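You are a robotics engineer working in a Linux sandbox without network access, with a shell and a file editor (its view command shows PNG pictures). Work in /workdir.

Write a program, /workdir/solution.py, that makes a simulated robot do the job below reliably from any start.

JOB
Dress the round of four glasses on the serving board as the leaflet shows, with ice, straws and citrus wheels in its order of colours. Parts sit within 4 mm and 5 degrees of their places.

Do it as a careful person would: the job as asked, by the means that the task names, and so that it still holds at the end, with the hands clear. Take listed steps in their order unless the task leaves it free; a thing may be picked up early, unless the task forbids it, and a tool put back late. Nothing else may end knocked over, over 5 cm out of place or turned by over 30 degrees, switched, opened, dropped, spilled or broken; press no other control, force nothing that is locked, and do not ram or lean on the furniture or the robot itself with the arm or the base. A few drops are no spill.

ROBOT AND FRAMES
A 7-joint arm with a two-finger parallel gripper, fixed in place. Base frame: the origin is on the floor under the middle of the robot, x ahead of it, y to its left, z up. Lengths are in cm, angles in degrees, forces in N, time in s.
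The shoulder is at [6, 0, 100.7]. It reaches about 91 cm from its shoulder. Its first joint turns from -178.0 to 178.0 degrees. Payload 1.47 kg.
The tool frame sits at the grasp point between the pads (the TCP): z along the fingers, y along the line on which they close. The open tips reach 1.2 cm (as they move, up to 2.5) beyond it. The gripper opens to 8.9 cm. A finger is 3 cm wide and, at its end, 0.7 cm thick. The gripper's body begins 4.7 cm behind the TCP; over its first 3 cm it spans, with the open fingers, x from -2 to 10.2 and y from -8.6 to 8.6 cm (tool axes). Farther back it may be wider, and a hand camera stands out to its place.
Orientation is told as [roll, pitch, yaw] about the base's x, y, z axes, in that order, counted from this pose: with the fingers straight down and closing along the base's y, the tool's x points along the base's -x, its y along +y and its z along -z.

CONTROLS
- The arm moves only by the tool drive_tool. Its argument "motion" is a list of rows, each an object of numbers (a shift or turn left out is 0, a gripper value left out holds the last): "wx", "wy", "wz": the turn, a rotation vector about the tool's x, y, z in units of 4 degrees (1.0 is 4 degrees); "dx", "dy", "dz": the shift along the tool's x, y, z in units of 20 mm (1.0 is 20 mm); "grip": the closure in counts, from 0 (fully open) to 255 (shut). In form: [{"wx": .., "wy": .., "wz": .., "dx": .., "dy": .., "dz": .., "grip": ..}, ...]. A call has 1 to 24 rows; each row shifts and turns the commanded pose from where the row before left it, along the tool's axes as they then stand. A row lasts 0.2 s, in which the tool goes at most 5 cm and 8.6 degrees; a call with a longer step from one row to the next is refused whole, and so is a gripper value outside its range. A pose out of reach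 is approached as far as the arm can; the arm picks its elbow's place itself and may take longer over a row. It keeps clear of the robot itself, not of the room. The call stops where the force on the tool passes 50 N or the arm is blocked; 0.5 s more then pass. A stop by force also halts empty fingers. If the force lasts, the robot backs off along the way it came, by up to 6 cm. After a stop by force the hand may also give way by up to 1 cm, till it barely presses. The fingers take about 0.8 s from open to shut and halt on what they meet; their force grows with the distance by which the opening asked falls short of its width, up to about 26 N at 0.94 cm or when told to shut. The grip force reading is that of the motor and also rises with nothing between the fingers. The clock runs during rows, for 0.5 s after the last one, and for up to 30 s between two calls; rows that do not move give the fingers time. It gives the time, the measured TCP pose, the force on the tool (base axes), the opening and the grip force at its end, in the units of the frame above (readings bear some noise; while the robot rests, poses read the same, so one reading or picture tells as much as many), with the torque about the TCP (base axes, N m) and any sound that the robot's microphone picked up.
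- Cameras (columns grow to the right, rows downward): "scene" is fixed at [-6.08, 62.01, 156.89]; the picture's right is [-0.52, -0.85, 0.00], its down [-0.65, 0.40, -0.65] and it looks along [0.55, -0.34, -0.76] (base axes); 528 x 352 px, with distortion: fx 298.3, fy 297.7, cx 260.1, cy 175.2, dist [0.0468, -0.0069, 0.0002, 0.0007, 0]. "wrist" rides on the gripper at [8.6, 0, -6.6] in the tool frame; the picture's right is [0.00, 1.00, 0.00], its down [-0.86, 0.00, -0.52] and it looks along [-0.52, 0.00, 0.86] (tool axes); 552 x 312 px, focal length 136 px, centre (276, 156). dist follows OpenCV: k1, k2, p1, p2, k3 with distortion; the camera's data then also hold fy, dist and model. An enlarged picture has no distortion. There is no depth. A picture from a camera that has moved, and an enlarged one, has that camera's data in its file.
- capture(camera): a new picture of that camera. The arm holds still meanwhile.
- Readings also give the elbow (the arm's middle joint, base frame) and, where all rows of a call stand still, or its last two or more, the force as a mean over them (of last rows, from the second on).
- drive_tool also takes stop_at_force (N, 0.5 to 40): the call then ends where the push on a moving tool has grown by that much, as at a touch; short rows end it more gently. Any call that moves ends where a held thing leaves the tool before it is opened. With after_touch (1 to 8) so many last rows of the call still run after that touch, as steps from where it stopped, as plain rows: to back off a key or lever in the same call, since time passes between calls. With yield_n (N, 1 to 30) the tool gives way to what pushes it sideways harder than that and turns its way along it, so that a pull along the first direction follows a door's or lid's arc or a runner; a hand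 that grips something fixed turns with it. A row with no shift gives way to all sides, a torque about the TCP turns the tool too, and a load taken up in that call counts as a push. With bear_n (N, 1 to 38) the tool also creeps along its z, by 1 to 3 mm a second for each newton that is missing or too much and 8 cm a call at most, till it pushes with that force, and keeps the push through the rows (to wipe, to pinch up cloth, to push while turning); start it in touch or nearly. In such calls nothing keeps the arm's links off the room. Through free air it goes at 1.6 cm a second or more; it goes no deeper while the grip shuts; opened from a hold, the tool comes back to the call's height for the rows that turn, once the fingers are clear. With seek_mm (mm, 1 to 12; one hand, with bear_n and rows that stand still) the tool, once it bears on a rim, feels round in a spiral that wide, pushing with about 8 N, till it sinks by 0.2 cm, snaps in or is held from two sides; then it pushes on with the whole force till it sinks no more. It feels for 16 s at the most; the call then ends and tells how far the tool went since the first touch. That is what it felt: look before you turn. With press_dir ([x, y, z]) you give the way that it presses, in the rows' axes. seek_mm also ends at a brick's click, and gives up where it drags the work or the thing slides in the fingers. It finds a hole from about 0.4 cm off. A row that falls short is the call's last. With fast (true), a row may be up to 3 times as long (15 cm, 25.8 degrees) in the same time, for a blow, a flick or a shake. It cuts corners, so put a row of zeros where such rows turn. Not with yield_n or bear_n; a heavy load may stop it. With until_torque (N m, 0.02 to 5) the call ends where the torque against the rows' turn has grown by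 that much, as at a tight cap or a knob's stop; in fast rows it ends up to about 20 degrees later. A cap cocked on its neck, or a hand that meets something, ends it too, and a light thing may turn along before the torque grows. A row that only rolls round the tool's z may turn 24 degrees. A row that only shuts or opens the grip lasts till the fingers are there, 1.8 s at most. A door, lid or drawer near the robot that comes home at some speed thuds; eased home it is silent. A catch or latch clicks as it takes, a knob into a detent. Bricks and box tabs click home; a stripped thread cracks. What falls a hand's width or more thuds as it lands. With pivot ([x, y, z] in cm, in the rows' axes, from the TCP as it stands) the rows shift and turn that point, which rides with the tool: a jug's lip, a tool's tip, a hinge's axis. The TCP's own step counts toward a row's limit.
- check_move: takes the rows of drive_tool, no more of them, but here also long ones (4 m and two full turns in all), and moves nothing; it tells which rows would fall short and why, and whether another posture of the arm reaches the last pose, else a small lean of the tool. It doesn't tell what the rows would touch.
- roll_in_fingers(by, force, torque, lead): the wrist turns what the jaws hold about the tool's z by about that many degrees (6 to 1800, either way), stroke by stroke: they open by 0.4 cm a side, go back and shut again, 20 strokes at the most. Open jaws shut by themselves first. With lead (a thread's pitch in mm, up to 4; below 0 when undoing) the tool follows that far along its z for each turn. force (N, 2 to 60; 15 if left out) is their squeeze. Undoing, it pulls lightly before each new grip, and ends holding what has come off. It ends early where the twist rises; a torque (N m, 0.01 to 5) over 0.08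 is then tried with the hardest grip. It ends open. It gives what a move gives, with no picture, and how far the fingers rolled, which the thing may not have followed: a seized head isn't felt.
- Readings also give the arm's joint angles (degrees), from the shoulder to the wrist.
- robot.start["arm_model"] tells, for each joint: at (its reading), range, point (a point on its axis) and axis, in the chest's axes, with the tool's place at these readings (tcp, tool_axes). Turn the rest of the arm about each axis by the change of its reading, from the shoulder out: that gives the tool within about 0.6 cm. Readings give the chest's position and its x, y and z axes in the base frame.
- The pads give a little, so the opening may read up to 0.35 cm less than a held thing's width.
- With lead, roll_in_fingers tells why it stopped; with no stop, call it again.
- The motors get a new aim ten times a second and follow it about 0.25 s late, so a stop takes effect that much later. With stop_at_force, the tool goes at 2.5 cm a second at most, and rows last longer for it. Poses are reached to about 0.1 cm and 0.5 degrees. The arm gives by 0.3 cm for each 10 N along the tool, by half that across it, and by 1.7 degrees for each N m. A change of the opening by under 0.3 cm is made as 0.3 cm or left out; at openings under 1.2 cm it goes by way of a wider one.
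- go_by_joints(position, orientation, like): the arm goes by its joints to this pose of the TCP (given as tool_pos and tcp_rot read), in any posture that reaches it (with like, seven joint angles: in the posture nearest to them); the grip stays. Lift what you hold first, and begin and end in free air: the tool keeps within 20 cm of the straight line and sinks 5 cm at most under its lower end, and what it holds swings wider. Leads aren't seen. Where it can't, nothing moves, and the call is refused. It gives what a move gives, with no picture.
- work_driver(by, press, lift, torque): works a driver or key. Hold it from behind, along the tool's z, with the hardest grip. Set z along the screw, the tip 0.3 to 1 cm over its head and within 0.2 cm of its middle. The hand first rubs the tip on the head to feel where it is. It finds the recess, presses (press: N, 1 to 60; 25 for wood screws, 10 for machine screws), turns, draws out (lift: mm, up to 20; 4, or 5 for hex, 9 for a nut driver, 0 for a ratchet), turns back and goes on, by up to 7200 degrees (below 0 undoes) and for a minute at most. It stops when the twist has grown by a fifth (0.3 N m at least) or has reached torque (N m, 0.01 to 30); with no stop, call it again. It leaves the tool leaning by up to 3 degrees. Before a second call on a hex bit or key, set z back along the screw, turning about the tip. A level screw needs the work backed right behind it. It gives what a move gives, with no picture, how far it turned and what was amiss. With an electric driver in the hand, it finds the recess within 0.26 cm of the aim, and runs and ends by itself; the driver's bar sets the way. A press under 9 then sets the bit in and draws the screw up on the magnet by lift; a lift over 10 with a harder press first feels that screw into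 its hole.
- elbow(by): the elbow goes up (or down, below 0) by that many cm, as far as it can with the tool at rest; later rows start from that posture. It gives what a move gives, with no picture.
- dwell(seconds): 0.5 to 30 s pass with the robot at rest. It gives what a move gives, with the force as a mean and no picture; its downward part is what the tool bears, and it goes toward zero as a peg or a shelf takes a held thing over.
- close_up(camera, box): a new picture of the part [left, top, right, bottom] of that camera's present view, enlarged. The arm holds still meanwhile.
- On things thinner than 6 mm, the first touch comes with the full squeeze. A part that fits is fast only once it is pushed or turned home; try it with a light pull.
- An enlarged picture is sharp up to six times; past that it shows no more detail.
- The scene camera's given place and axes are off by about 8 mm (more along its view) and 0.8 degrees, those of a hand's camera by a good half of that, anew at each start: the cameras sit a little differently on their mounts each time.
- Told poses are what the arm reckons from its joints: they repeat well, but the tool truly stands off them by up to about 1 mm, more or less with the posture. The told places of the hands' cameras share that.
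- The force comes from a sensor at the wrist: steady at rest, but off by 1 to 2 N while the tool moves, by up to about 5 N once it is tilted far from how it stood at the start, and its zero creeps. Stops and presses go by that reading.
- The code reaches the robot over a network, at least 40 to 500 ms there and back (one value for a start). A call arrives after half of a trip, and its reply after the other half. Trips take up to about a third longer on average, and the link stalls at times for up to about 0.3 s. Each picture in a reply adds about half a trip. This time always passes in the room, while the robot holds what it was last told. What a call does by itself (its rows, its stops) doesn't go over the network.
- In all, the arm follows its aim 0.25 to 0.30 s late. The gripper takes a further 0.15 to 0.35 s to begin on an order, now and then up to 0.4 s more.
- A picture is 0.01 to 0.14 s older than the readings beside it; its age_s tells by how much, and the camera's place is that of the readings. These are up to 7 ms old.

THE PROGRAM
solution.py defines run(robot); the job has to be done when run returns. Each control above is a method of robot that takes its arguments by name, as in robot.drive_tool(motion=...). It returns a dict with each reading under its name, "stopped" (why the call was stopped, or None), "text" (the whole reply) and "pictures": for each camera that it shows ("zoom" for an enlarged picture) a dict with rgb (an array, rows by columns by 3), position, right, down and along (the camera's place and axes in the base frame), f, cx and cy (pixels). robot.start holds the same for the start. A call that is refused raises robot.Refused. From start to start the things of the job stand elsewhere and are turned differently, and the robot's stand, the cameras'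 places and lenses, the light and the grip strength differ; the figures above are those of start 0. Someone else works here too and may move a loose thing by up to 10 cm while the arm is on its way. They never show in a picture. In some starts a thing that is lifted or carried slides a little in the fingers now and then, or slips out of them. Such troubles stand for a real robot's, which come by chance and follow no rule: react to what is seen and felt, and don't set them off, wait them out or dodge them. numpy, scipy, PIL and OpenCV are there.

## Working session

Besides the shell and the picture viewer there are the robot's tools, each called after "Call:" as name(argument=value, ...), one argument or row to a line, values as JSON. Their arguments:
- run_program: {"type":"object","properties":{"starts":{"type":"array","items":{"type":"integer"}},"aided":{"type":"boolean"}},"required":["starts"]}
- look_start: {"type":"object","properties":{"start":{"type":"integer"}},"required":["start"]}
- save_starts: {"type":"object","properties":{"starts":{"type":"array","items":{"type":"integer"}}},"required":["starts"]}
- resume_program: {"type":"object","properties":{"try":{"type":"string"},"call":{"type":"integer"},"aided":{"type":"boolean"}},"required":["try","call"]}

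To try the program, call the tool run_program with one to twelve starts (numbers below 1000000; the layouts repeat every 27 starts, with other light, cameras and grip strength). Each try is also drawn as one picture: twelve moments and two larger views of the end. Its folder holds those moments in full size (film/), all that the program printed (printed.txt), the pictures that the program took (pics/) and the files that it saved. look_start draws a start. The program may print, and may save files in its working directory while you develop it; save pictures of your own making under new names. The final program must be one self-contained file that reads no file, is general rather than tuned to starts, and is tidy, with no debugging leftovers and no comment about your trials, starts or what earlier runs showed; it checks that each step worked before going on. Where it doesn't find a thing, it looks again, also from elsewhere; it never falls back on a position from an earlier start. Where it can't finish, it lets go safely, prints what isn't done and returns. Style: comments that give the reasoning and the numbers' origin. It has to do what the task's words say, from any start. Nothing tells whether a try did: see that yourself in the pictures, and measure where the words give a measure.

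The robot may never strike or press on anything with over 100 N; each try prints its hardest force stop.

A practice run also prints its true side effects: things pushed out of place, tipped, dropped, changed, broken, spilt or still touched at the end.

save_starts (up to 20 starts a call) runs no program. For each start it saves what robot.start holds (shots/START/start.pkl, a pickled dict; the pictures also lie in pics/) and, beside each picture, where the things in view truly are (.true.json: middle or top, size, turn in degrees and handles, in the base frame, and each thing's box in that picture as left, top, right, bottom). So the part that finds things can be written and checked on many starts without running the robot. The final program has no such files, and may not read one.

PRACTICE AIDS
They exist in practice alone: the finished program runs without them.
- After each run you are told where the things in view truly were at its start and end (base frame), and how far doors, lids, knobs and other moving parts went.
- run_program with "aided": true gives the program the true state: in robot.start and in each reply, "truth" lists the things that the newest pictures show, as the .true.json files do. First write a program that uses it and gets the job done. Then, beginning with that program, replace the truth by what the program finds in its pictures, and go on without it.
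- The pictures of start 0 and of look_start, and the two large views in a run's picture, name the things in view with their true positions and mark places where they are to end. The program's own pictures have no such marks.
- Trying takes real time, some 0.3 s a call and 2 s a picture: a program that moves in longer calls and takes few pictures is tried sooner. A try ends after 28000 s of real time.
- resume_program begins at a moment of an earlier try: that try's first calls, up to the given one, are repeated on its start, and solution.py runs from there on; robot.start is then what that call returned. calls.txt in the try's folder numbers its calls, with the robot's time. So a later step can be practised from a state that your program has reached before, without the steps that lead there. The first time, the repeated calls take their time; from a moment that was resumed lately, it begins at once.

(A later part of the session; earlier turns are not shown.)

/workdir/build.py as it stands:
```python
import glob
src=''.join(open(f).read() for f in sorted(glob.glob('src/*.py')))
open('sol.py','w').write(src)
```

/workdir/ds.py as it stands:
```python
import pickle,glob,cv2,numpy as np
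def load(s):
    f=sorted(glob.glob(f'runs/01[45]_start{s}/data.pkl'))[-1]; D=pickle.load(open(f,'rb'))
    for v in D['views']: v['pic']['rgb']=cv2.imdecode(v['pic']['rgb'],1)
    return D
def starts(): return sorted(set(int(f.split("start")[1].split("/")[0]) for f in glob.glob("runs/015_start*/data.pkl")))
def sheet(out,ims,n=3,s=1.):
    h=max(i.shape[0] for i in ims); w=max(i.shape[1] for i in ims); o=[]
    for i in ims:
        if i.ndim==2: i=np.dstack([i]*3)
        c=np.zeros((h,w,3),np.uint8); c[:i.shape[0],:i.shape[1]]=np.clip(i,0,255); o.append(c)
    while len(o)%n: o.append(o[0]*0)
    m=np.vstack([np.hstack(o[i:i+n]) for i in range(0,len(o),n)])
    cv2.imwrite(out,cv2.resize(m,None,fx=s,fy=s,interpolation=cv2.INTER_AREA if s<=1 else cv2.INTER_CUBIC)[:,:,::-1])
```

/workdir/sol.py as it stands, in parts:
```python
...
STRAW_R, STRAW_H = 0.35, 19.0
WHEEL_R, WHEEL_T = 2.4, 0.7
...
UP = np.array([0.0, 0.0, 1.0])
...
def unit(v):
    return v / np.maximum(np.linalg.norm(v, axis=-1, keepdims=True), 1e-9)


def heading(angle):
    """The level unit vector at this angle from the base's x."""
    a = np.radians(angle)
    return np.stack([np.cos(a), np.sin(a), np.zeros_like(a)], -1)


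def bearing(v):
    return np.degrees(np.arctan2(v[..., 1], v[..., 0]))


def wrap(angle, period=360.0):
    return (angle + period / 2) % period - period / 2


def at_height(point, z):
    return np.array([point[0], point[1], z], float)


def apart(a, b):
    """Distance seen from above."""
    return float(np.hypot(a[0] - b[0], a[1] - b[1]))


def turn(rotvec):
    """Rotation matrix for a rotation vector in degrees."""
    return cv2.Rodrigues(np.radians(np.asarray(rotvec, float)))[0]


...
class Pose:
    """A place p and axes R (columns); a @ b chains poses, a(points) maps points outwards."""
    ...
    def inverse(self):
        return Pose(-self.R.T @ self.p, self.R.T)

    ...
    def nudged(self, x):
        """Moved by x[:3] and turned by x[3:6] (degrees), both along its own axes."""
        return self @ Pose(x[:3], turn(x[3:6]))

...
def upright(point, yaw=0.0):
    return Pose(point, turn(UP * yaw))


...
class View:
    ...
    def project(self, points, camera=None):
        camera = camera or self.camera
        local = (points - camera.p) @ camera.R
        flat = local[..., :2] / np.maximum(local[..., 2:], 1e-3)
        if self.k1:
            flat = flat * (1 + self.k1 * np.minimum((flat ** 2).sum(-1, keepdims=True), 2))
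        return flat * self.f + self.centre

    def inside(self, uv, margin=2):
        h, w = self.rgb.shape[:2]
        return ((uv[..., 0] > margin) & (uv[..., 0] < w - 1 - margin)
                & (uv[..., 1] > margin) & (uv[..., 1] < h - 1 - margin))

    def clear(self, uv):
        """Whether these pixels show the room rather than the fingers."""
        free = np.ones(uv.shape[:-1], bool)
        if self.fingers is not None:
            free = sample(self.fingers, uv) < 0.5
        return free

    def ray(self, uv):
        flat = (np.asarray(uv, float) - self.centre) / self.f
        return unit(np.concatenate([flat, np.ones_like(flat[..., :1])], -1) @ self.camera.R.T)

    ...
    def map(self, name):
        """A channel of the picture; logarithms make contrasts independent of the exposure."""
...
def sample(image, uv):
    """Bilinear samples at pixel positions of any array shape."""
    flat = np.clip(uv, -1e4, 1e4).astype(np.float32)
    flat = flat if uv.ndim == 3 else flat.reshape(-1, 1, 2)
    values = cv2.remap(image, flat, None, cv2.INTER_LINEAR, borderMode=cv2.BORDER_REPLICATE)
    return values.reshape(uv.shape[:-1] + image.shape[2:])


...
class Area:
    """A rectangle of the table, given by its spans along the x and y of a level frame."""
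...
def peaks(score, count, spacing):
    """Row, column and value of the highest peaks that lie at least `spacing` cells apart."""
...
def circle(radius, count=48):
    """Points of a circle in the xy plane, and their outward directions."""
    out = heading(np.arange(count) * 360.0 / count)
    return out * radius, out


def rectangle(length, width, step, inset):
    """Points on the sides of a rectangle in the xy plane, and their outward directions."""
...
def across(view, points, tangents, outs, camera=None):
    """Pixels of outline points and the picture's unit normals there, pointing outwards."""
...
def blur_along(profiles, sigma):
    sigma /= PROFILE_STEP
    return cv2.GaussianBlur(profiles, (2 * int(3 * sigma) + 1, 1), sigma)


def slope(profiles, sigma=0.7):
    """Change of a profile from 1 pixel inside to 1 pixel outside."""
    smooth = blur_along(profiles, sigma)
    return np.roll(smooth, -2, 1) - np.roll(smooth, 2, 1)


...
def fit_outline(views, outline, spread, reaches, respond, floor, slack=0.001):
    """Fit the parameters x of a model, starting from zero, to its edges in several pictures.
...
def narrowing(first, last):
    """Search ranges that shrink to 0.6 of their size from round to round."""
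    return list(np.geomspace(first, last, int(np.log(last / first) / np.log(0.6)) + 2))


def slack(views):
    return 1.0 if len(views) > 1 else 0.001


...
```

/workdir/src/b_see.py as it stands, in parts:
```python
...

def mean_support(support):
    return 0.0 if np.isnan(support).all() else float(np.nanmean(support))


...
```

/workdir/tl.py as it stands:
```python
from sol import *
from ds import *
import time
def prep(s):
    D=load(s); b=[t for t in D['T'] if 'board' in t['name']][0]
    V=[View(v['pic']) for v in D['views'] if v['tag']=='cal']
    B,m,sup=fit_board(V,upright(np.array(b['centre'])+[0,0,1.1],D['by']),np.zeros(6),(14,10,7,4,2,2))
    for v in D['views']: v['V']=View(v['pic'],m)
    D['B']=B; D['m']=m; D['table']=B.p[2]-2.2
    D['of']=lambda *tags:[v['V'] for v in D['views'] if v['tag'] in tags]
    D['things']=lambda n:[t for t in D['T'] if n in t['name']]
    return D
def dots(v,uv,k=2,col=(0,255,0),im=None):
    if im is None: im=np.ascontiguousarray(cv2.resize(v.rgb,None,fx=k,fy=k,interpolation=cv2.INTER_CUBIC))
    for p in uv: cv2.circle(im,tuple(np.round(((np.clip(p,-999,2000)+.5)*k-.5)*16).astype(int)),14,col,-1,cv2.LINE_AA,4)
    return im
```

View /workdir/v/a.png

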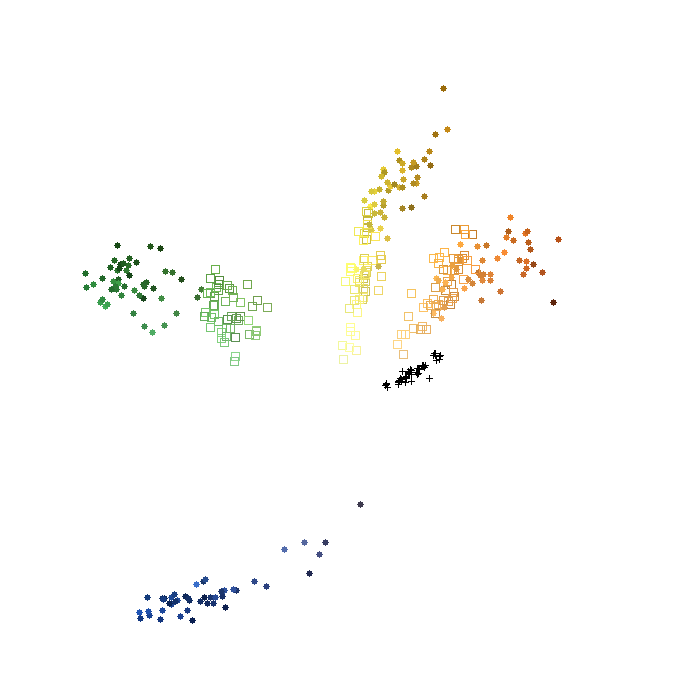

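```bash
cd /workdir && python3 -c "
from ds import *
import glob
f=sorted(glob.glob('runs/01[23]_start18/pics/*zoom*.png')); f=[x for x in f if cv2.imread(x).shape[0]==312]; print(len(f))
sheet('v/a.png',[cv2.imread(x)[:,:,::-1] for x in f[:16]],4,.85)
"
```

```text
22
```

View /workdir/v/a.png

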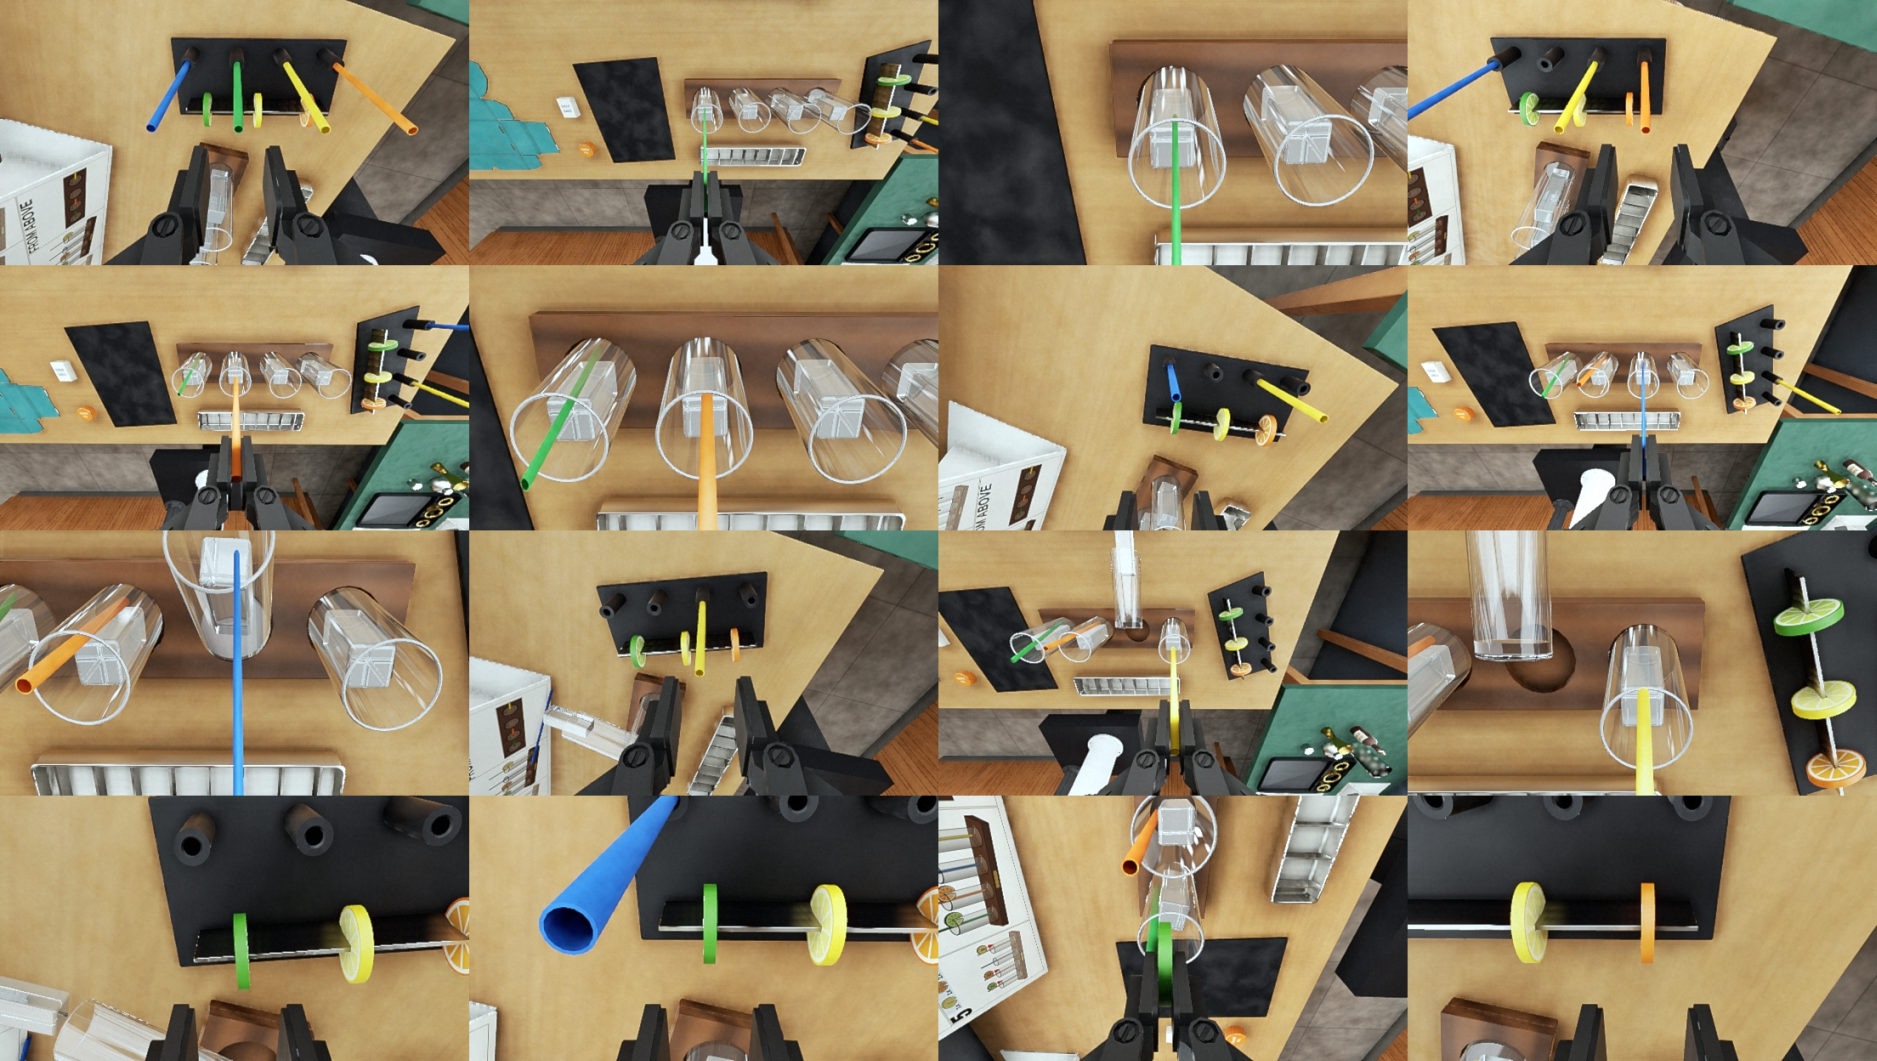

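```bash
cd /workdir && cat > src/e_garnish.py <<'E'


# ---------------------------------------------------------------------------------------------
# Straws (pose: the upper end, z along the straw) and wheels (pose: the middle, y along the axle)
# ---------------------------------------------------------------------------------------------
# Hues as angles in the plane of log(red / green) and log(green / blue), measured on the parts.
HUES = {"green": 134.0, "yellow": 85.0, "orange": 59.0, "blue": -131.0}


def tint(colours, colour):
    """How strongly logarithmic colours show this hue; the wood scores about 0.35 as orange."""
    cos, sin, _ = heading(HUES[colour])
    red, yellow = colours[..., 0] - colours[..., 1], colours[..., 1] - colours[..., 2]
    along, aside = cos * red + sin * yellow, np.abs(cos * yellow - sin * red)
    return np.maximum(along - 2 * np.maximum(aside - 0.15 * along, 0), 0).astype(np.float32)


def tinted_edge(colour):
    """Response to an edge with this hue on its inner side."""
    def respond(view, uv):
        colours = sample(view.colours, uv)
        shade = tint(colours, colour)
        # A glossy orange straw may differ from the wood in brightness alone.
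        inner = np.clip(np.roll(shade, 4, 1) / 0.3, 0, 1)
        return -slope(shade) + 0.4 * inner * np.abs(slope(colours.mean(-1)))
    return respond


def cylinder_outline(view, end, axis, radius, length, along):
    """Silhouette of a cylinder that runs from `end` against `axis`.

    Returns the points' pixels and normals, and a mask.  The two sides are sampled at the distances
    `along` from the end; the points of both end circles follow.
    """
    sight = view.camera.p - end
    level = sight - (sight @ axis) * axis
    toward, sine = unit(level), min(radius / max(np.linalg.norm(level), 1e-6), 1.0)
    aside = np.cross(axis, toward)
    grazing = [sine * toward + k * np.sqrt(1 - sine ** 2) * aside for k in (-1, 1)]
    points = [end - along[:, None] * axis + radius * out for out in grazing]
    outs = [np.tile(out, (len(along), 1)) for out in grazing]
    tangents = [np.tile(axis, (2 * len(along), 1))]
    use = [np.full(2 * len(along), sine < 0.5)]
    ring = circle(1.0, 16 if radius < 1 else 48)[0] @ [toward, aside, axis]
    for middle, face in (end, axis), (end - length * axis, -axis):
        rim = middle + radius * ring
        face_seen = (view.camera.p - middle) @ face > 0
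        use.append((ring @ toward > sine) != face_seen)
        points.append(rim)
        outs.append(ring + face)
        tangents.append(np.cross(axis, ring))
    uv, normal = across(view, np.vstack(points), np.vstack(tangents), np.vstack(outs))
    return uv, normal, np.concatenate(use), np.vstack(points)


def spot_tinted(views, area, colour, heights, size):
    """Score and place of the best spot of this hue that shows at all these heights."""
    cell = 0.25
    total, count = 0, 0
    for view in views:
        shade = tint(view.colours, colour)
        for z in heights:
            grid = area.grid(cell, z)
            uv = view.project(grid)
            plan, seen = sample(shade, uv), view.inside(uv) & view.clear(uv)
            # The opening takes away what is wider than the part, such as the orange-hued wood.
            wide = cv2.morphologyEx(plan, cv2.MORPH_OPEN, np.ones((int(size / cell) | 1,) * 2))
            total = total + seen * cv2.dilate(np.minimum(plan - wide, 0.35) / 0.35, np.ones((2, 2)))
            count = count + seen
    score = cv2.GaussianBlur((total / (count + 0.5 * len(heights))).astype(np.float32), (0, 0), 1)
    return score, grid


def spot_straw(views, area, colour, top):
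    """Score and rough pose of a straw that stands with its end at the height `top`."""
    score, grid = spot_tinted(views, area, colour, top - np.linspace(1, 11, 6), 3.0)
    row, col, value = peaks(score, 1, 1)[0]
    return value, upright(at_height(grid[row, col], top))


def fit_straw(views, pose, colour, spread, reach, shown=(0.0, 11.0)):
    """Fit the stretch `shown` of a straw, counted from its upper end; `spread` as for a glass."""
    along = np.linspace(shown[0] + 0.3, shown[1] - 0.3, 20)
    ends = np.r_[np.ones(40, bool), np.full(16, shown[0] == 0), np.full(16, shown[1] == STRAW_H)]

    def outline(x, view):
        placed = pose.nudged(np.r_[x, 0])
        uv, normal, use, _ = cylinder_outline(view, placed.p, placed.axis, STRAW_R, STRAW_H, along)
        return uv, normal, use & ends

    x, support = fit_outline(views, outline, spread, narrowing(reach, 2), tinted_edge(colour), 0.04,
                             slack(views))
    return pose.nudged(np.r_[x, 0]), support


def fit_wheel(views, pose, colour, spread, reach):
    """Fit a wheel's upper part, clear of its slit.  `spread`: three shifts, lean and yaw."""
    def moved(x):
        return pose.nudged(np.r_[x[:4], 0, x[4]])

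    def outline(x, view):
        placed = moved(x)
        axle = placed.R[:, 1]
        uv, normal, use, points = cylinder_outline(
            view, placed.p + axle * WHEEL_T / 2, axle, WHEEL_R, WHEEL_T, np.linspace(0.2, 0.5, 4))
        return uv, normal, use & ((points - placed.p) @ placed.axis > -1.2)

    x, support = fit_outline(views, outline, spread, narrowing(reach, 2), tinted_edge(colour), 0.04,
                             slack(views))
    return moved(x), support


def spot_wheel(views, area, colour, z):
    """Score and pose of a wheel that hangs with its middle at the height z."""
    score, grid = spot_tinted(views, area, colour, z + np.array([0.0, 1.0, 2.0]), 4.5)
    best = (0.0, None)
    for row, col, _ in peaks(cv2.GaussianBlur(score, (0, 0), 3), 4, 14):
        middle = at_height(grid[row, col], z)
        seeing = [view for view in views if view.inside(view.project(middle))]
        for yaw in np.arange(0, 180, 30.0) if seeing else ():
            pose, support = fit_wheel(seeing, upright(middle, yaw), colour, [1, 1, 0.1, 1, 20], 6)
            value = np.nansum(support) / (np.sum(support >= 0) + 0.3)
            if value > best[0]:
                best = (value, pose)
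    return best
E
cat > t12.py <<'E'
from tl import *
for s in starts():
    D=prep(s); t0=time.time(); S=sorted(D['things']('straw'),key=lambda t:-np.array(t['centre'])@heading(D['by']+90))
    A=Area(D['B'],(-58,48),(-34,36)); o=''; off=D['B'].p-np.array(D['things']('board')[0]['centre'])-[0,0,1.1]
    for n,t in zip(('blue','green','yellow','orange'),S):
        v,p=spot_straw(D['of']('survey'),A,n,93.8); P,sup=fit_straw(D['of']('rack'),p,n,[1,1,.5,2,2],8)
        o+=' | %.2f/%.1f %s t%.1f %s'%(v,apart(p.p,t['centre']),np.round(P([0,0,-9.5])-t['centre']-off,2),P.tilt,np.round(sup,1))
    o+='\n     '
    for n,c in (('lime','green'),('lemon','yellow'),('orange','orange')):
        t=D['things'](n+' wheel')[0]
        v,p=spot_wheel(D['of']('survey'),A,c,78.4); P,sup=fit_wheel(D['of']('rack'),p,c,[1,1,.5,2,10],8)
        o+=' | %.2f/%.1f %s t%.1f y%.1f %s'%(v,apart(p.p,t['centre']),np.round(P.p-t['centre']-off,2),P.tilt,wrap(P.yaw-t['yaw'],180),np.round(sup,1))
    print(s,'%.1fs'%(time.time()-t0),o)
E
python3 build.py; python3 t12.py | sed 's/  */ /g'
```

```text
0 2.8s | 0.67/0.4 [ 0.19 -0.11 0.13] t0.8 [0.5 0.4] | 0.77/0.3 [-0.11 -0.22 -0.02] t0.7 [0.9 0.6] | 0.79/0.2 [-0.11 -0.04 0.04] t0.4 [0.7 0.9] | 0.82/27.9 [-16.52 22.65 0.13] t0.0 [nan nan]
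 | 0.68/0.4 [ 0.11 -0.19 0.03] t1.1 y-1.3 [0.8 0.8] | 0.77/0.3 [-0.1 -0.11 0.63] t0.6 y2.2 [0.8 0.7] | 0.46/29.5 [-18.3 23.23 0.14] t0.2 y-5.9 [nan nan]
1 2.6s | 0.74/0.3 [ 0.21 -0.21 0.02] t1.1 [0.5 0.5] | 0.77/0.2 [-0.15 -0.09 -0.2 ] t0.5 [0.9 0.7] | 0.81/0.1 [ 0.03 0.16 -0. ] t0.4 [0.9 0.9] | 0.62/13.9 [ 8.13 -11.54 -0.08] t0.3 [0.1 0.4]
 | 0.84/0.3 [ 0.14 -0.14 -0.08] t0.8 y-1.0 [0.8 0.8] | 0.76/0.3 [-0.04 -0.05 0.42] t0.7 y1.9 [0.8 0.8] | 0.34/19.5 [ 5.53 18.65 -0.2 ] t0.3 y-19.7 [0.2 0.5]
2 2.5s | 0.64/0.3 [ 0.26 -0.23 0.07] t0.4 [0.5 0.5] | 0.75/0.3 [-0.1 -0.15 -0.29] t0.8 [0.8 0.5] | 0.78/0.2 [-0.07 -0.14 -0.26] t0.2 [0.6 0.8] | 0.78/0.1 [0.24 0.2 0.06] t1.1 [1. 0.6]
 | 0.68/0.3 [ 0.15 -0.22 -0.04] t0.9 y-2.2 [0.8 0.9] | 0.71/0.3 [-0.02 -0.03 0.71] t0.1 y2.3 [0.8 0.8] | 0.49/9.4 [ 5.05 8.85 -0.58] t1.9 y0.1 [0.7 0.3]
6 2.5s | 0.66/0.5 [ 0.11 -0.37 0.03] t1.5 [0.5 0.7] | 0.77/0.5 [-0.19 -0.13 -0.18] t0.7 [0.9 0.7] | 0.79/0.3 [-0.07 0.02 0.02] t0.6 [1. 1.] | 0.76/6.0 [ 5.71 -0.98 -0.33] t0.2 [0.8 0.6]
 | 0.65/0.3 [-0.05 -0.25 -0. ] t1.1 y-1.6 [0.8 0.8] | 0.78/0.4 [-0.1 -0.13 0.62] t0.3 y1.6 [0.8 0.7] | 0.44/33.3 [-3.360e+00 3.317e+01 -3.000e-02] t0.2 y71.4 [nan nan]
8 2.6s | 0.73/0.3 [ 0.08 -0.06 0.06] t0.2 [0.5 0.5] | 0.78/0.3 [-0.06 0.02 -0.02] t0.8 [0.9 0.7] | 0.80/0.5 [0.05 0.17 0.02] t0.3 [0.9 0.9] | 0.64/64.8 [27.77 58.5 0.06] t0.0 [nan nan]
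 | 0.81/0.1 [ 0.02 -0.01 0.03] t1.4 y-0.9 [0.9 1. ] | 0.80/0.2 [-0.05 0.08 0.52] t0.1 y2.0 [0.8 0.8] | 0.86/0.1 [-0.08 -0.07 0.14] t1.9 y-0.5 [0.9 1. ]
9 2.5s | 0.75/0.2 [0.17 0.12 0.05] t0.7 [0.5 0.6] | 0.78/0.3 [ 0.08 0. -0.04] t0.9 [1. 0.9] | 0.79/0.2 [ 0.01 -0.06 -0.16] t0.9 [0.9 1. ] | 0.77/0.2 [0.12 0.05 0.03] t0.1 [1. 0.9]
 | 0.83/0.1 [ 0.11 0.04 -0.1 ] t1.1 y-0.4 [0.8 1. ] | 0.84/0.3 [0.01 0.07 0.4 ] t0.3 y1.5 [0.8 0.8] | 0.51/33.1 [-20.05 25.82 -0.14] t0.0 y26.6 [0.2 nan]
11 2.3s | 0.74/0.1 [0.1 0. 0.19] t1.4 [0.5 0.6] | 0.78/0.1 [-0.16 -0.12 0.06] t0.6 [0.9 0.8] | 0.79/0.1 [-0.08 -0.11 0.03] t0.5 [0.9 1. ] | 0.77/0.1 [-0.07 0.01 0.02] t0.4 [0.8 0.9]
 | 0.84/0.1 [ 0.09 -0.02 0.03] t1.0 y-0.4 [0.8 0.9] | 0.78/0.0 [-0.08 -0.03 0.44] t0.5 y1.7 [0.8 0.6] | 0.39/27.3 [-22.26 15.72 0.19] t0.1 y-15.4 [nan nan]
12 2.5s | 0.72/0.2 [ 0.11 -0.04 0.12] t0.2 [0.5 0.5] | 0.76/0.1 [-0.16 -0.03 0.15] t0.9 [1. 1.] | 0.79/0.1 [-0.07 0.06 0.25] t0.7 [0.8 1. ] | 0.76/0.0 [-0.03 0.09 0.12] t0.3 [0.8 1. ]
 | 0.83/0.2 [-0.04 -0.06 -0.04] t1.3 y-0.6 [0.8 1. ] | 0.74/0.2 [-0.13 0.03 0.52] t0.2 y0.8 [0.9 0.8] | 0.35/29.1 [-6.97 28.31 0.12] t0.2 y-22.3 [nan nan]
13 2.4s | 0.71/0.2 [0.27 0.07 0.15] t0.2 [0.5 0.5] | 0.76/0.2 [ 0.11 -0.05 0.07] t0.4 [0.8 1. ] | 0.78/0.5 [ 0.17 -0.08 -0.26] t0.2 [0.8 0.9] | 0.79/0.2 [0.11 0.08 0.31] t1.0 [0.9 1. ]
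 | 0.78/0.1 [ 0.08 -0.06 -0.02] t1.0 y-0.0 [0.8 1. ] | 0.76/0.1 [ 0.04 -0.03 0.45] t0.3 y1.5 [0.9 0.8] | 0.88/0.1 [-0.01 -0.1 0.05] t2.1 y0.2 [1. 1.]
16 2.1s | 0.27/1.9 [-1.16 -1.17 0.06] t0.6 [0.6 0. ] | 0.74/0.1 [-0.11 -0.01 0.09] t0.7 [0.9 0.6] | 0.79/0.3 [-0.05 -0.15 -0.03] t0.8 [0.7 0.8] | 0.77/0.1 [-0.08 0.07 -0.04] t0.2 [0.6 0.7]
 | 0.81/0.1 [ 0.14 0.01 -0.05] t0.7 y-1.5 [0.8 0.8] | 0.77/0.1 [0.05 0.12 0.26] t1.4 y-1.0 [0.9 0.7] | 0.87/0.1 [-0.11 -0.16 -0.08] t0.7 y0.7 [0.9 0.8]
17 2.4s | 0.70/0.3 [0.19 0.12 0.08] t0.4 [0.5 0.5] | 0.75/0.2 [-0.06 -0.13 -0.03] t0.8 [0.9 0.6] | 0.79/0.3 [-0.13 -0.09 -0.14] t0.3 [1. 1.] | 0.82/32.3 [-20.3 24.94 0.08] t0.1 [0.7 0. ]
 | 0.78/0.2 [0.1 0.02 0. ] t0.8 y-0.7 [0.8 1. ] | 0.77/0.1 [-0.02 -0.04 0.58] t0.1 y1.3 [0.8 0.8] | 0.54/23.3 [-12.77 20.26 -0.16] t2.3 y-13.8 [0.7 0.2]
19 2.6s | 0.67/0.3 [ 0.07 -0.09 0.04] t0.6 [0.5 0.5] | 0.75/0.1 [-0.27 -0.22 0.02] t1.2 [0.8 0.5] | 0.79/0.3 [-0.24 0.04 -0.1 ] t0.5 [0.9 0.7] | 0.78/0.2 [-0.25 0.26 -0.04] t1.2 [1. 0.6]
 | 0.73/0.3 [-0.01 -0.12 -0.02] t1.3 y-1.6 [0.8 0.8] | 0.64/0.3 [-0.18 -0.07 0.63] t0.2 y2.2 [0.8 0.7] | 0.45/28.0 [-14.31 24.32 -0.34] t0.0 y27.4 [0.3 0.6]
```

```bash
cd /workdir && python3 - <<'E'
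s=open('src/e_garnish.py').read()
a=s.index('def tint('); b=s.index('def cylinder_outline')
s=s[:a]+'''def tint(colours, colour):
    """How strongly logarithmic colours show this hue; the wood scores about 0.35 as orange."""
    cos, sin, _ = heading(HUES[colour])
    red, yellow = colours[..., 0] - colours[..., 1], colours[..., 1] - colours[..., 2]
    along, aside = cos * red + sin * yellow, np.abs(cos * yellow - sin * red)
    shade = np.maximum(along - 2 * np.maximum(aside - 0.15 * along, 0), 0)
    if cos > 0:
        # Shaded wood has the warm hues too, but its red stays under about 100 of 255.
        shade *= np.clip((colours[..., 0] - 4.7) / 0.4, 0, 1)
    return shade.astype(np.float32)


def tinted_edge(colour):
    """Response to an edge that has this hue on its inner side, and no more of it outside."""
    def respond(view, uv):
        shade = blur_along(tint(sample(view.colours, uv), colour), 1.0)
        inner, outer = np.roll(shade, 4, 1), np.roll(shade, -4, 1)
        fitting = np.clip(inner / 0.3, 0, 1) * np.clip((inner - outer + 0.1) / 0.25, 0, 1)
        # The step is taken from plain values, as logarithms would draw it to its darker side.
        step = np.linalg.norm([slope(plane) for plane in cv2.split(sample(view.rgb, uv))], axis=0)
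        return fitting * step / 250
    return respond


'''+s[b:]
open('src/e_garnish.py','w').write(s)
E
python3 build.py; python3 t12.py | sed 's/  */ /g'
```

```text
0 2.2s | 0.67/0.4 [-0.11 -0.14 0.13] t0.7 [1. 1.] | 0.77/0.3 [-0.09 -0.21 -0.05] t0.8 [0.9 0.9] | 0.79/0.4 [-0.11 -0.08 0.02] t0.4 [0.8 1. ] | 0.76/0.4 [-0.08 -0.13 0.09] t0.6 [0.9 1. ]
 | 0.66/0.3 [ 0.02 -0.17 0.06] t0.3 y-0.2 [0.7 1. ] | 0.91/0.2 [-0.09 -0.11 0.36] t0.4 y0.9 [1. 1.] | 0.45/39.2 [-34.19 19.47 0.12] t0.1 y21.6 [nan nan]
1 2.5s | 0.74/0.3 [ 0.03 -0.08 0.02] t0.4 [1. 1.] | 0.77/0.2 [-0.11 -0.05 -0.14] t0.3 [1. 1.] | 0.79/0.1 [-0.1 0.02 0.14] t0.2 [0.9 1. ] | 0.57/0.3 [-0.01 -0.02 -0.57] t0.2 [0.9 1. ]
 | 0.91/0.2 [ 0.12 -0.06 -0.06] t0.6 y-0.2 [0.8 1. ] | 0.91/0.1 [-0.03 -0.04 0.19] t0.5 y0.4 [1. 1.] | 0.27/42.8 [ 1.105e+01 4.140e+01 -1.000e-02] t0.1 y-78.8 [nan nan]
2 2.3s | 0.64/0.3 [ 0.03 -0.06 0.07] t0.4 [0.9 0.9] | 0.75/0.3 [-0.06 -0.12 -0.14] t0.2 [0.9 0.9] | 0.78/0.2 [-0.02 -0.03 0.05] t0.5 [0.8 0.9] | 0.78/0.1 [ 0.04 0.07 -0.04] t0.6 [1. 0.9]
 | 0.70/0.1 [ 0.07 -0.08 -0.02] t0.4 y-0.4 [0.7 1. ] | 0.91/0.1 [ 0.01 -0.03 0.37] t0.2 y0.2 [1. 1.] | 0.41/66.9 [-2.750e+00 6.676e+01 5.000e-02] t0.0 y65.6 [nan nan]
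6 2.3s | 0.66/0.5 [-0.1 -0.16 0.02] t0.4 [1. 1.] | 0.77/0.5 [-0.19 -0.15 -0.12] t0.6 [1. 0.9] | 0.78/0.3 [-0.19 -0.08 0.26] t0.3 [0.9 1. ] | 0.71/6.0 [ 5.78 -0.86 0.26] t0.5 [0.9 0.8]
 | 0.64/0.2 [-0.12 -0.18 0.07] t0.0 y-0.7 [0.8 1. ] | 0.91/0.2 [-0.07 -0.13 0.35] t0.7 y0.2 [1. 1.] | 0.35/6.0 [-6.24 -0.09 0.05] t0.5 y-11.9 [0.1 0. ]
8 2.4s | 0.73/0.3 [-0.03 0.08 0.06] t0.1 [1. 1.] | 0.78/0.3 [-0.07 0.07 0.05] t0.5 [1. 1.] | 0.79/0.3 [-0.04 0.09 0.03] t0.2 [1. 1.] | 0.63/64.8 [27.77 58.5 0.06] t0.0 [nan nan]
 | 0.90/0.1 [-0.01 0.06 0.05] t0.0 y0.1 [0.8 1. ] | 0.91/0.0 [-0.04 0.07 0.28] t0.4 y0.5 [1. 1.] | 0.44/40.7 [3.860e+00 4.055e+01 4.000e-02] t0.0 y-43.0 [nan nan]
9 2.2s | 0.75/0.2 [0.03 0.07 0.05] t0.1 [1. 1.] | 0.78/0.3 [0.09 0.01 0.06] t0.6 [1. 1.] | 0.78/0.2 [ 0.03 -0.02 0.21] t0.8 [1. 1.] | 0.76/0.2 [ 0.06 -0.03 0.04] t0.7 [1. 1.]
 | 0.82/0.2 [ 0.06 0.04 -0.05] t0.1 y-0.2 [0.8 1. ] | 0.91/0.2 [0.03 0.05 0.19] t0.1 y0.1 [1. 1.] | 0.42/34.3 [-25.68 22.42 0.06] t0.0 y29.9 [nan nan]
11 2.2s | 0.74/0.1 [-0.07 -0.07 0.19] t0.4 [1. 1.] | 0.78/0.1 [-0.13 -0.1 0.16] t0.2 [1. 1.] | 0.78/0.1 [-0.06 -0.02 0.19] t0.4 [1. 1.] | 0.75/0.2 [-0.13 -0.04 0.06] t0.4 [1. 1.]
 | 0.82/0.1 [ 0.06 -0. 0.01] t0.4 y0.2 [0.8 1. ] | 0.91/0.1 [-0.07 -0.02 0.28] t0.6 y0.4 [1. 1.] | 0.38/16.5 [-8.24 14.7 0.08] t0.1 y51.0 [0.3 0.2]
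12 2.2s | 0.72/0.2 [-0.04 0.04 0.12] t0.2 [1. 1.] | 0.76/0.1 [-0.16 0.02 0.15] t0.6 [1. 1.] | 0.78/0.1 [-0.05 0.07 0.21] t0.2 [1. 1.] | 0.75/0.0 [-0.09 0.05 0.28] t0.6 [0.8 1. ]
 | 0.81/0.2 [-0.08 -0.02 0. ] t0.2 y-0.2 [0.7 1. ] | 0.91/0.2 [-0.13 0.05 0.22] t0.2 y-0.1 [1. 1.] | 0.54/71.0 [-1.47 71.07 0.12] t0.0 y-86.8 [nan nan]
13 2.5s | 0.71/0.2 [0.07 0.02 0.15] t0.2 [1. 1.] | 0.76/0.2 [ 0.07 -0.03 0.12] t0.4 [0.9 1. ] | 0.77/0.3 [0.07 0.02 0.14] t0.1 [1. 1.] | 0.78/0.2 [ 0.1 -0.09 0.23] t0.8 [0.9 1. ]
 | 0.89/0.0 [-0.01 -0.05 0.05] t0.2 y0.8 [0.8 1. ] | 0.91/0.1 [ 0.04 -0.01 0.19] t0.5 y0.9 [0.9 1. ] | 0.39/33.4 [-17.25 28.38 -0.03] t0.1 y43.4 [0.2 0.2]
16 2.2s | 0.27/1.9 [-1.17 -1.08 -0.03] t0.3 [0.6 0. ] | 0.74/0.1 [-0.08 0.02 0.13] t0.3 [1. 1.] | 0.79/0.3 [-0.1 -0.08 0.19] t0.6 [0.9 1. ] | 0.77/0.1 [-0.13 -0.03 -0.12] t0.1 [1. 0.9]
 | 0.82/0.1 [0.05 0.01 0.01] t0.1 y-0.3 [0.8 1. ] | 0.91/0.0 [-0.05 0.06 0.25] t0.7 y0.0 [1. 1.] | 0.90/0.0 [-0.06 0.02 0.12] t0.9 y-0.8 [1. 1.]
17 2.1s | 0.70/0.3 [-0.03 0.03 0.08] t0.2 [1. 1.] | 0.75/0.2 [-0.06 -0.06 -0.03] t0.5 [0.9 1. ] | 0.79/0.3 [-0.12 -0.04 -0.01] t0.1 [1. 1.] | 0.77/0.4 [-0.04 0.09 0.06] t0.9 [0.9 1. ]
 | 0.78/0.1 [0.02 0.01 0.08] t0.0 y-0.1 [0.7 1. ] | 0.91/0.1 [-0.02 -0.02 0.32] t0.2 y0.1 [1. 1.] | 0.55/9.5 [ 6.41 -6.8 0.25] t0.6 y-20.0 [0.3 0.3]
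19 2.4s | 0.67/0.3 [-0.2 -0.15 0.04] t0.3 [0.9 0.9] | 0.75/0.1 [-0.23 -0.17 0.11] t0.6 [0.9 1. ] | 0.78/0.2 [-0.23 -0.1 -0.09] t0.2 [1. 0.9] | 0.78/0.2 [-0.29 0.04 -0.21] t0.8 [1. 1.]
 | 0.91/0.2 [-0.15 -0.13 0.06] t0.5 y-0.1 [0.8 1. ] | 0.90/0.1 [-0.17 -0.06 0.32] t0.1 y0.8 [1. 1.] | 0.44/20.4 [-9.12 17.66 -0.17] t0.7 y-1.5 [0.2 0.4]
```

```bash
cd /workdir && cat > t13.py <<'E'
from tl import *
ims=[]
for s in (0,1,6,8):
    D=prep(s); A=Area(D['B'],(-58,48),(-34,36)); V=D['of']('survey')
    sc,g=spot_tinted(V,A,'orange',78.4+np.arange(3.),4.5); sc2,g=spot_tinted(V,A,'orange',93.8-np.linspace(1,11,6),3)
    ims+=[tint(V[3].colours,'orange')*250,sc[::-1]*255,sc2[::-1]*255]
sheet('v/a.png',ims,3,1)
E
python3 t13.py
```

```text
(no output)
```

View /workdir/v/a.png

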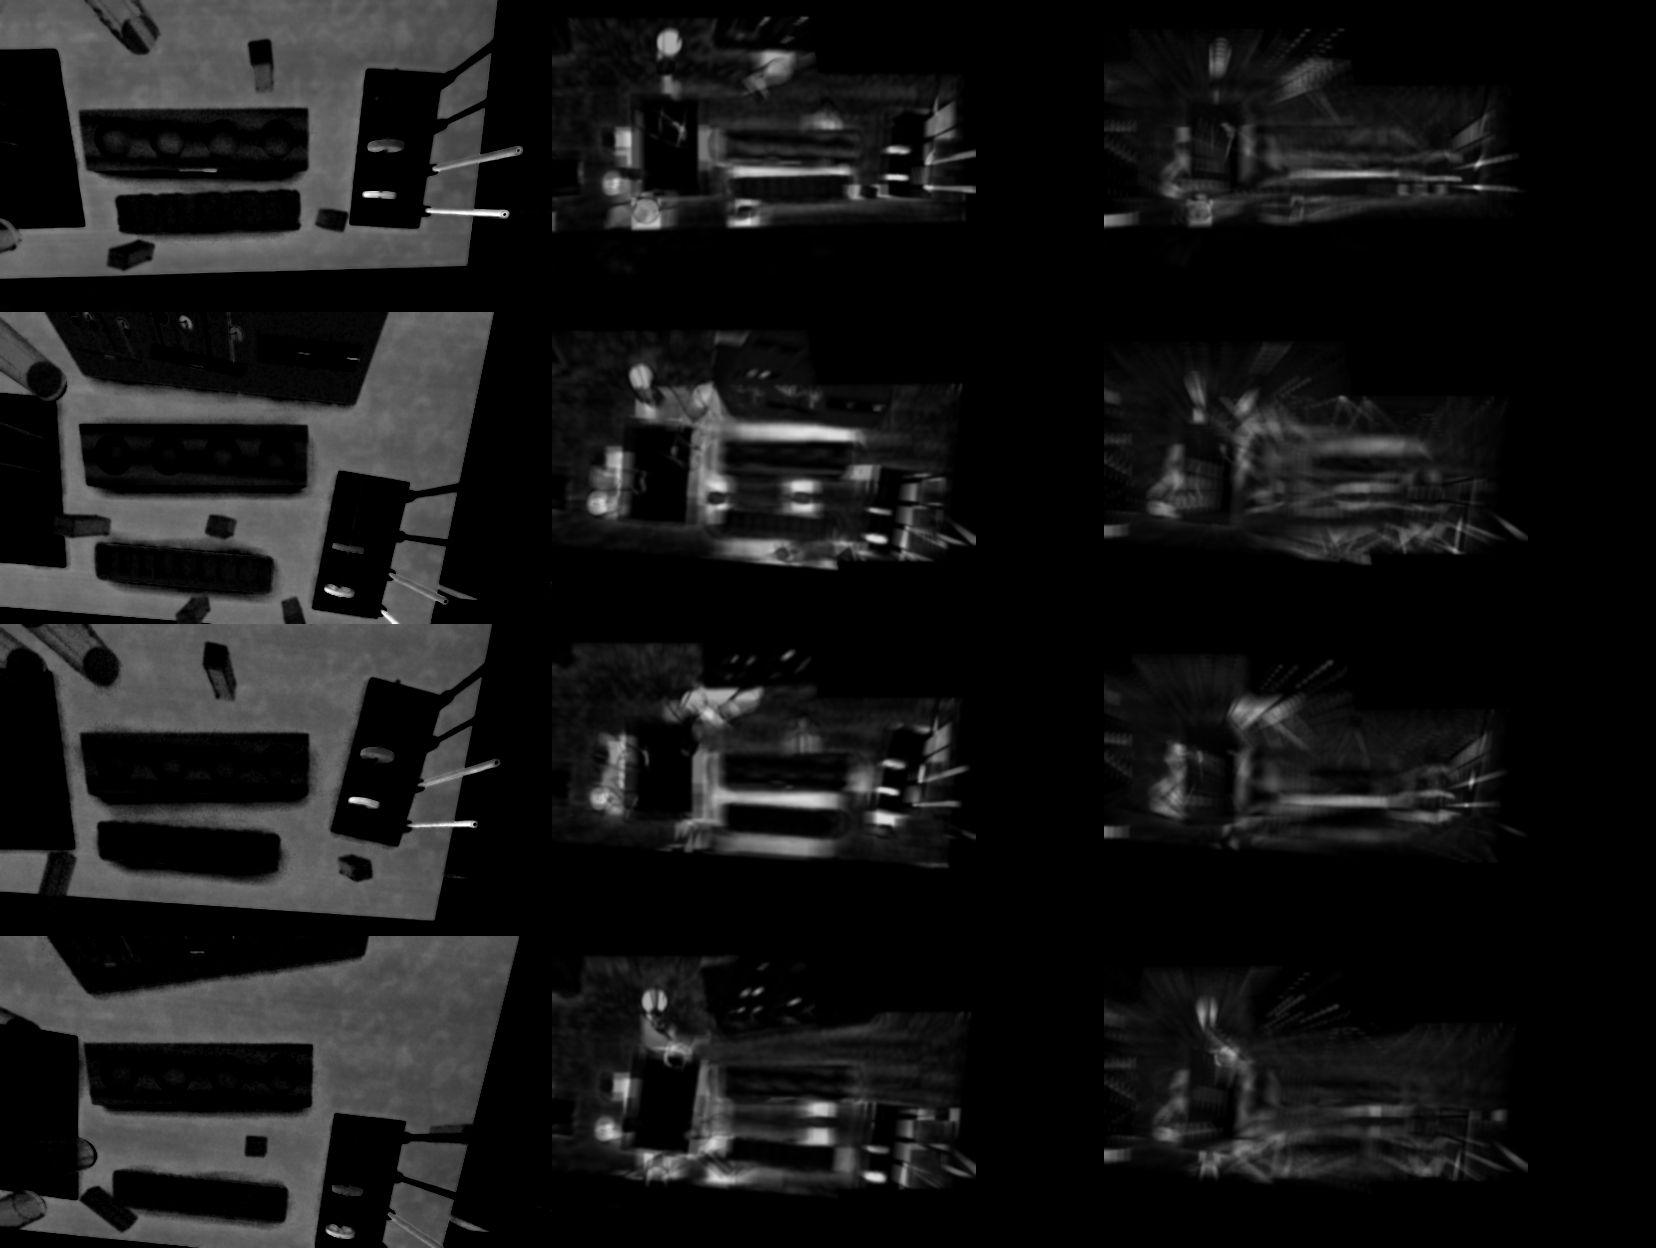

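```bash
cd /workdir && python3 - <<'E'
s=open('src/e_garnish.py').read()
a=s.index('def spot_tinted'); b=s.index('def fit_straw')
s=s[:a]+'''def spot_tinted(views, area, colour, heights, blur):
    """The likeliest places of a part of this hue that shows at all these heights."""
    cell, total, count = 0.25, 0, 0
    for view in views:
        tints = {name: tint(view.colours, name) for name in HUES}
        # The table fills much of any picture, so what is no stronger than that isn't a part.
        shade = tints[colour] - np.percentile(tints[colour], 75) - 0.08
        shade = np.clip(shade / 0.25, 0, 1) * (tints[colour] >= np.max(list(tints.values()), 0))
        for z in heights:
            grid = area.grid(cell, z)
            uv = view.project(grid)
            seen = view.inside(uv) & view.clear(uv)
            total, count = total + seen * sample(shade.astype(np.float32), uv), count + seen
    score = (total / (count + 0.5 * len(heights))).astype(np.float32)
    score = cv2.GaussianBlur(score, (0, 0), blur / cell) - cv2.GaussianBlur(score, (0, 0), 2 / cell)
    return [grid[row, col] for row, col, value in peaks(score, 4, 2.5 / cell) if value > 0.03]


def overall(support):
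    """Support over all views that show a thing; a single view counts for less than several."""
    return float(np.nansum(support) / (np.sum(support >= 0) + 0.3))


def showing(views, point):
    return [view for view in views if view.inside(view.project(point))]


def spot_straw(views, area, colour, top):
    """Score and pose of a straw that stands with its end at the height `top`."""
    found = [(0.0, None)]
    for place in spot_tinted(views, area, colour, top - np.linspace(1, 11, 6), 0.25):
        pose = upright(at_height(place, top))
        seeing = showing(views, pose.p - 6 * UP)
        if seeing:
            pose, support = fit_straw(seeing, pose, colour, [1, 1, 0.3, 2, 2], 5)
            found.append((overall(support), pose))
    return max(found, key=lambda entry: entry[0])


'''+s[b:]
a=s.index('def spot_wheel')
s=s[:a]+'''def spot_wheel(views, area, colour, z):
    """Score and pose of a wheel that hangs with its middle at the height z."""
    found = [(0.0, None)]
    for place in spot_tinted(views, area, colour, z + np.array([0.5, 1.3, 2.1]), 0.8):
        seeing = showing(views, place)
        for yaw in np.arange(0, 180, 30.0) if seeing else ():
            pose = upright(at_height(place, z), yaw)
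            pose, support = fit_wheel(seeing, pose, colour, [1, 1, 0.1, 1, 20], 6)
            found.append((overall(support), pose))
    return max(found, key=lambda entry: entry[0])
'''
a=s.index('def overall'); b=s.index('def spot_straw'); util=s[a:b]; s=s[:a]+s[b:]
open('src/e_garnish.py','w').write(s)
s=open('src/b_see.py').read()
s=s.replace('def mean_support',util+'def mean_support')
open('src/b_see.py','w').write(s)
s=open('src/d_ice.py').read()
s=s.replace("[view for view in views if view.inside(view.project(middle))]","showing(views, middle)").replace("np.nansum(support) / (np.sum(support >= 0) + 0.3)","overall(support)")
open('src/d_ice.py','w').write(s)
E
sed -i "s/n,93.8); P/n,93.8)\n        if p is None: o+=' MISS'; continue\n        P/" t12.py; python3 build.py; python3 t12.py | sed 's/  */ /g; s/\[[^|]*//g' | paste - -
```

```text
0 2.2s | 0.79/0.2 | 0.70/0.1 | 0.80/0.1 | 0.83/0.0 	 | 0.64/0.3 | 0.91/0.2 | 0.66/0.3 
1 2.3s | 0.85/0.2 | 0.84/0.1 | 0.84/0.1 | 0.28/71.9 	 | 0.91/0.2 | 0.91/0.1 | 0.89/0.1 
2 2.4s | 0.84/0.1 | 0.81/0.2 | 0.73/0.1 | 0.80/0.2 	 | 0.70/0.1 | 0.91/0.1 | 0.49/1.7 
6 2.1s | 0.82/0.2 | 0.67/0.2 | 0.77/0.2 | 0.71/0.1 	 | 0.59/0.2 | 0.91/0.2 | 0.58/0.2 
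8 2.2s | 0.86/0.1 | 0.85/0.1 | 0.87/0.1 | 0.33/72.5 	 | 0.90/0.1 | 0.91/0.0 | 0.61/0.3 
9 2.1s | 0.78/0.3 | 0.85/0.3 | 0.79/0.2 | 0.76/0.1 	 | 0.82/0.2 | 0.91/0.2 | 0.80/0.3 
11 2.1s | 0.79/0.2 | 0.83/0.2 | 0.79/0.1 | 0.82/0.2 	 | 0.82/0.1 | 0.91/0.1 | 0.85/0.2 
12 2.1s | 0.77/0.1 | 0.84/0.2 | 0.72/0.0 | 0.84/0.4 	 | 0.81/0.2 | 0.91/0.2 | 0.90/0.2 
13 2.4s | 0.75/0.1 | 0.79/0.1 | 0.72/0.2 | 0.81/0.1 	 | 0.89/0.0 | 0.91/0.1 | 0.91/0.0 
16 2.0s | 0.11/64.0 | 0.69/0.3 | 0.71/0.2 | 0.80/0.2 	 | 0.75/0.1 | 0.90/0.0 | 0.53/0.6 
17 2.1s | 0.87/0.1 | 0.81/0.0 | 0.77/0.0 | 0.73/0.2 	 | 0.78/0.1 | 0.91/0.1 | 0.91/0.1 
19 2.2s | 0.75/0.3 | 0.77/0.1 | 0.70/0.2 | 0.78/0.0 	 | 0.91/0.2 | 0.87/0.1 | 0.89/0.2 
```

```bash
cd /workdir && cat > t14.py <<'E'
from tl import *
def hit(v,uv,z): r=v.ray(np.array(uv,float)); return v.camera.p+r*(z-v.camera.p[2])/r[2]
ims=[]
for s,bl,br in ((2,(157,277),(421,275)),(8,(201,306),(466,287)),(11,(166,262),(414,242))):
    D=prep(s); v=D['of']('leaf')[0]; a,b=hit(v,bl,74),hit(v,br,74); F=upright((a+b)/2,bearing(b-a)); print(s,np.linalg.norm(b-a),D['B'].inverse()(F.p),F.yaw-D['B'].yaw)
    def pose(x): return F.nudged([x[0],x[1],x[2],0,0,x[3]])@Pose([0,0,0],turn([65+x[4],0,0]))
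    def outline(x,view):
        p,o=rectangle(36,28,1,1); p=p*[1+x[5]/36,1+x[6]/28,0]+[0,14+x[6]/2,0]; P=pose(x); out=o@P.R.T
        return across(view,P(p),np.cross(P.axis,out),out)+(np.full(len(p),(view.camera.p-P.p)@P.axis>3),)
    V=D['of']('leaf','survey','cal')
    x,sup=fit_outline(V,outline,[2,2,1,3,8,3,4],narrowing(25,2),lambda v,uv:-slope(sample(v.map('blue'),uv)),.05)
    print(np.round(x,2),np.round(sup,1)); P=pose(x); W,H=36+x[5],28+x[6]
    X,Y=np.meshgrid(np.arange(-19,19,.04),np.arange(30,-1,-.04)); im=sample(v.rgb,v.project(P(np.stack([X,Y,0*X],-1)))); ims.append(im)
    ims.append(dots(v,outline(x,v)[0],1.7))
sheet('v/a.png',ims[:4],2,1)
E
python3 t14.py
```

```text
2 43.35607515863057 [-2.10614149 19.58239964 -2.12807863] 0.6598963886167297
[-0.12 -0.09  0.36  0.09 -4.69  6.23 -0.25] [nan 1.  nan 1.  0.8 0.9 1.  0.8 0.8 nan 1.  1.  nan]
8 42.519761218278425 [ 4.3487718  15.60417694 -2.14010205] 4.865798393348783
[ 1.72 -1.01  0.4   2.14 -4.71  1.73 -0.32] [0.9 0.7 0.9 0.9 0.8 0.9 0.8 0.6 0.6 0.9 0.9 0.9 1. ]
11 41.7669300646702 [-2.2923543  24.0950133  -2.01463484] 5.012685559123405
[ 1.31 -0.14  0.03 -0.35 -5.06  3.04 -0.1 ] [nan 0.7 nan 1.  0.9 nan 0.7 0.7 0.7 nan nan nan nan]
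```

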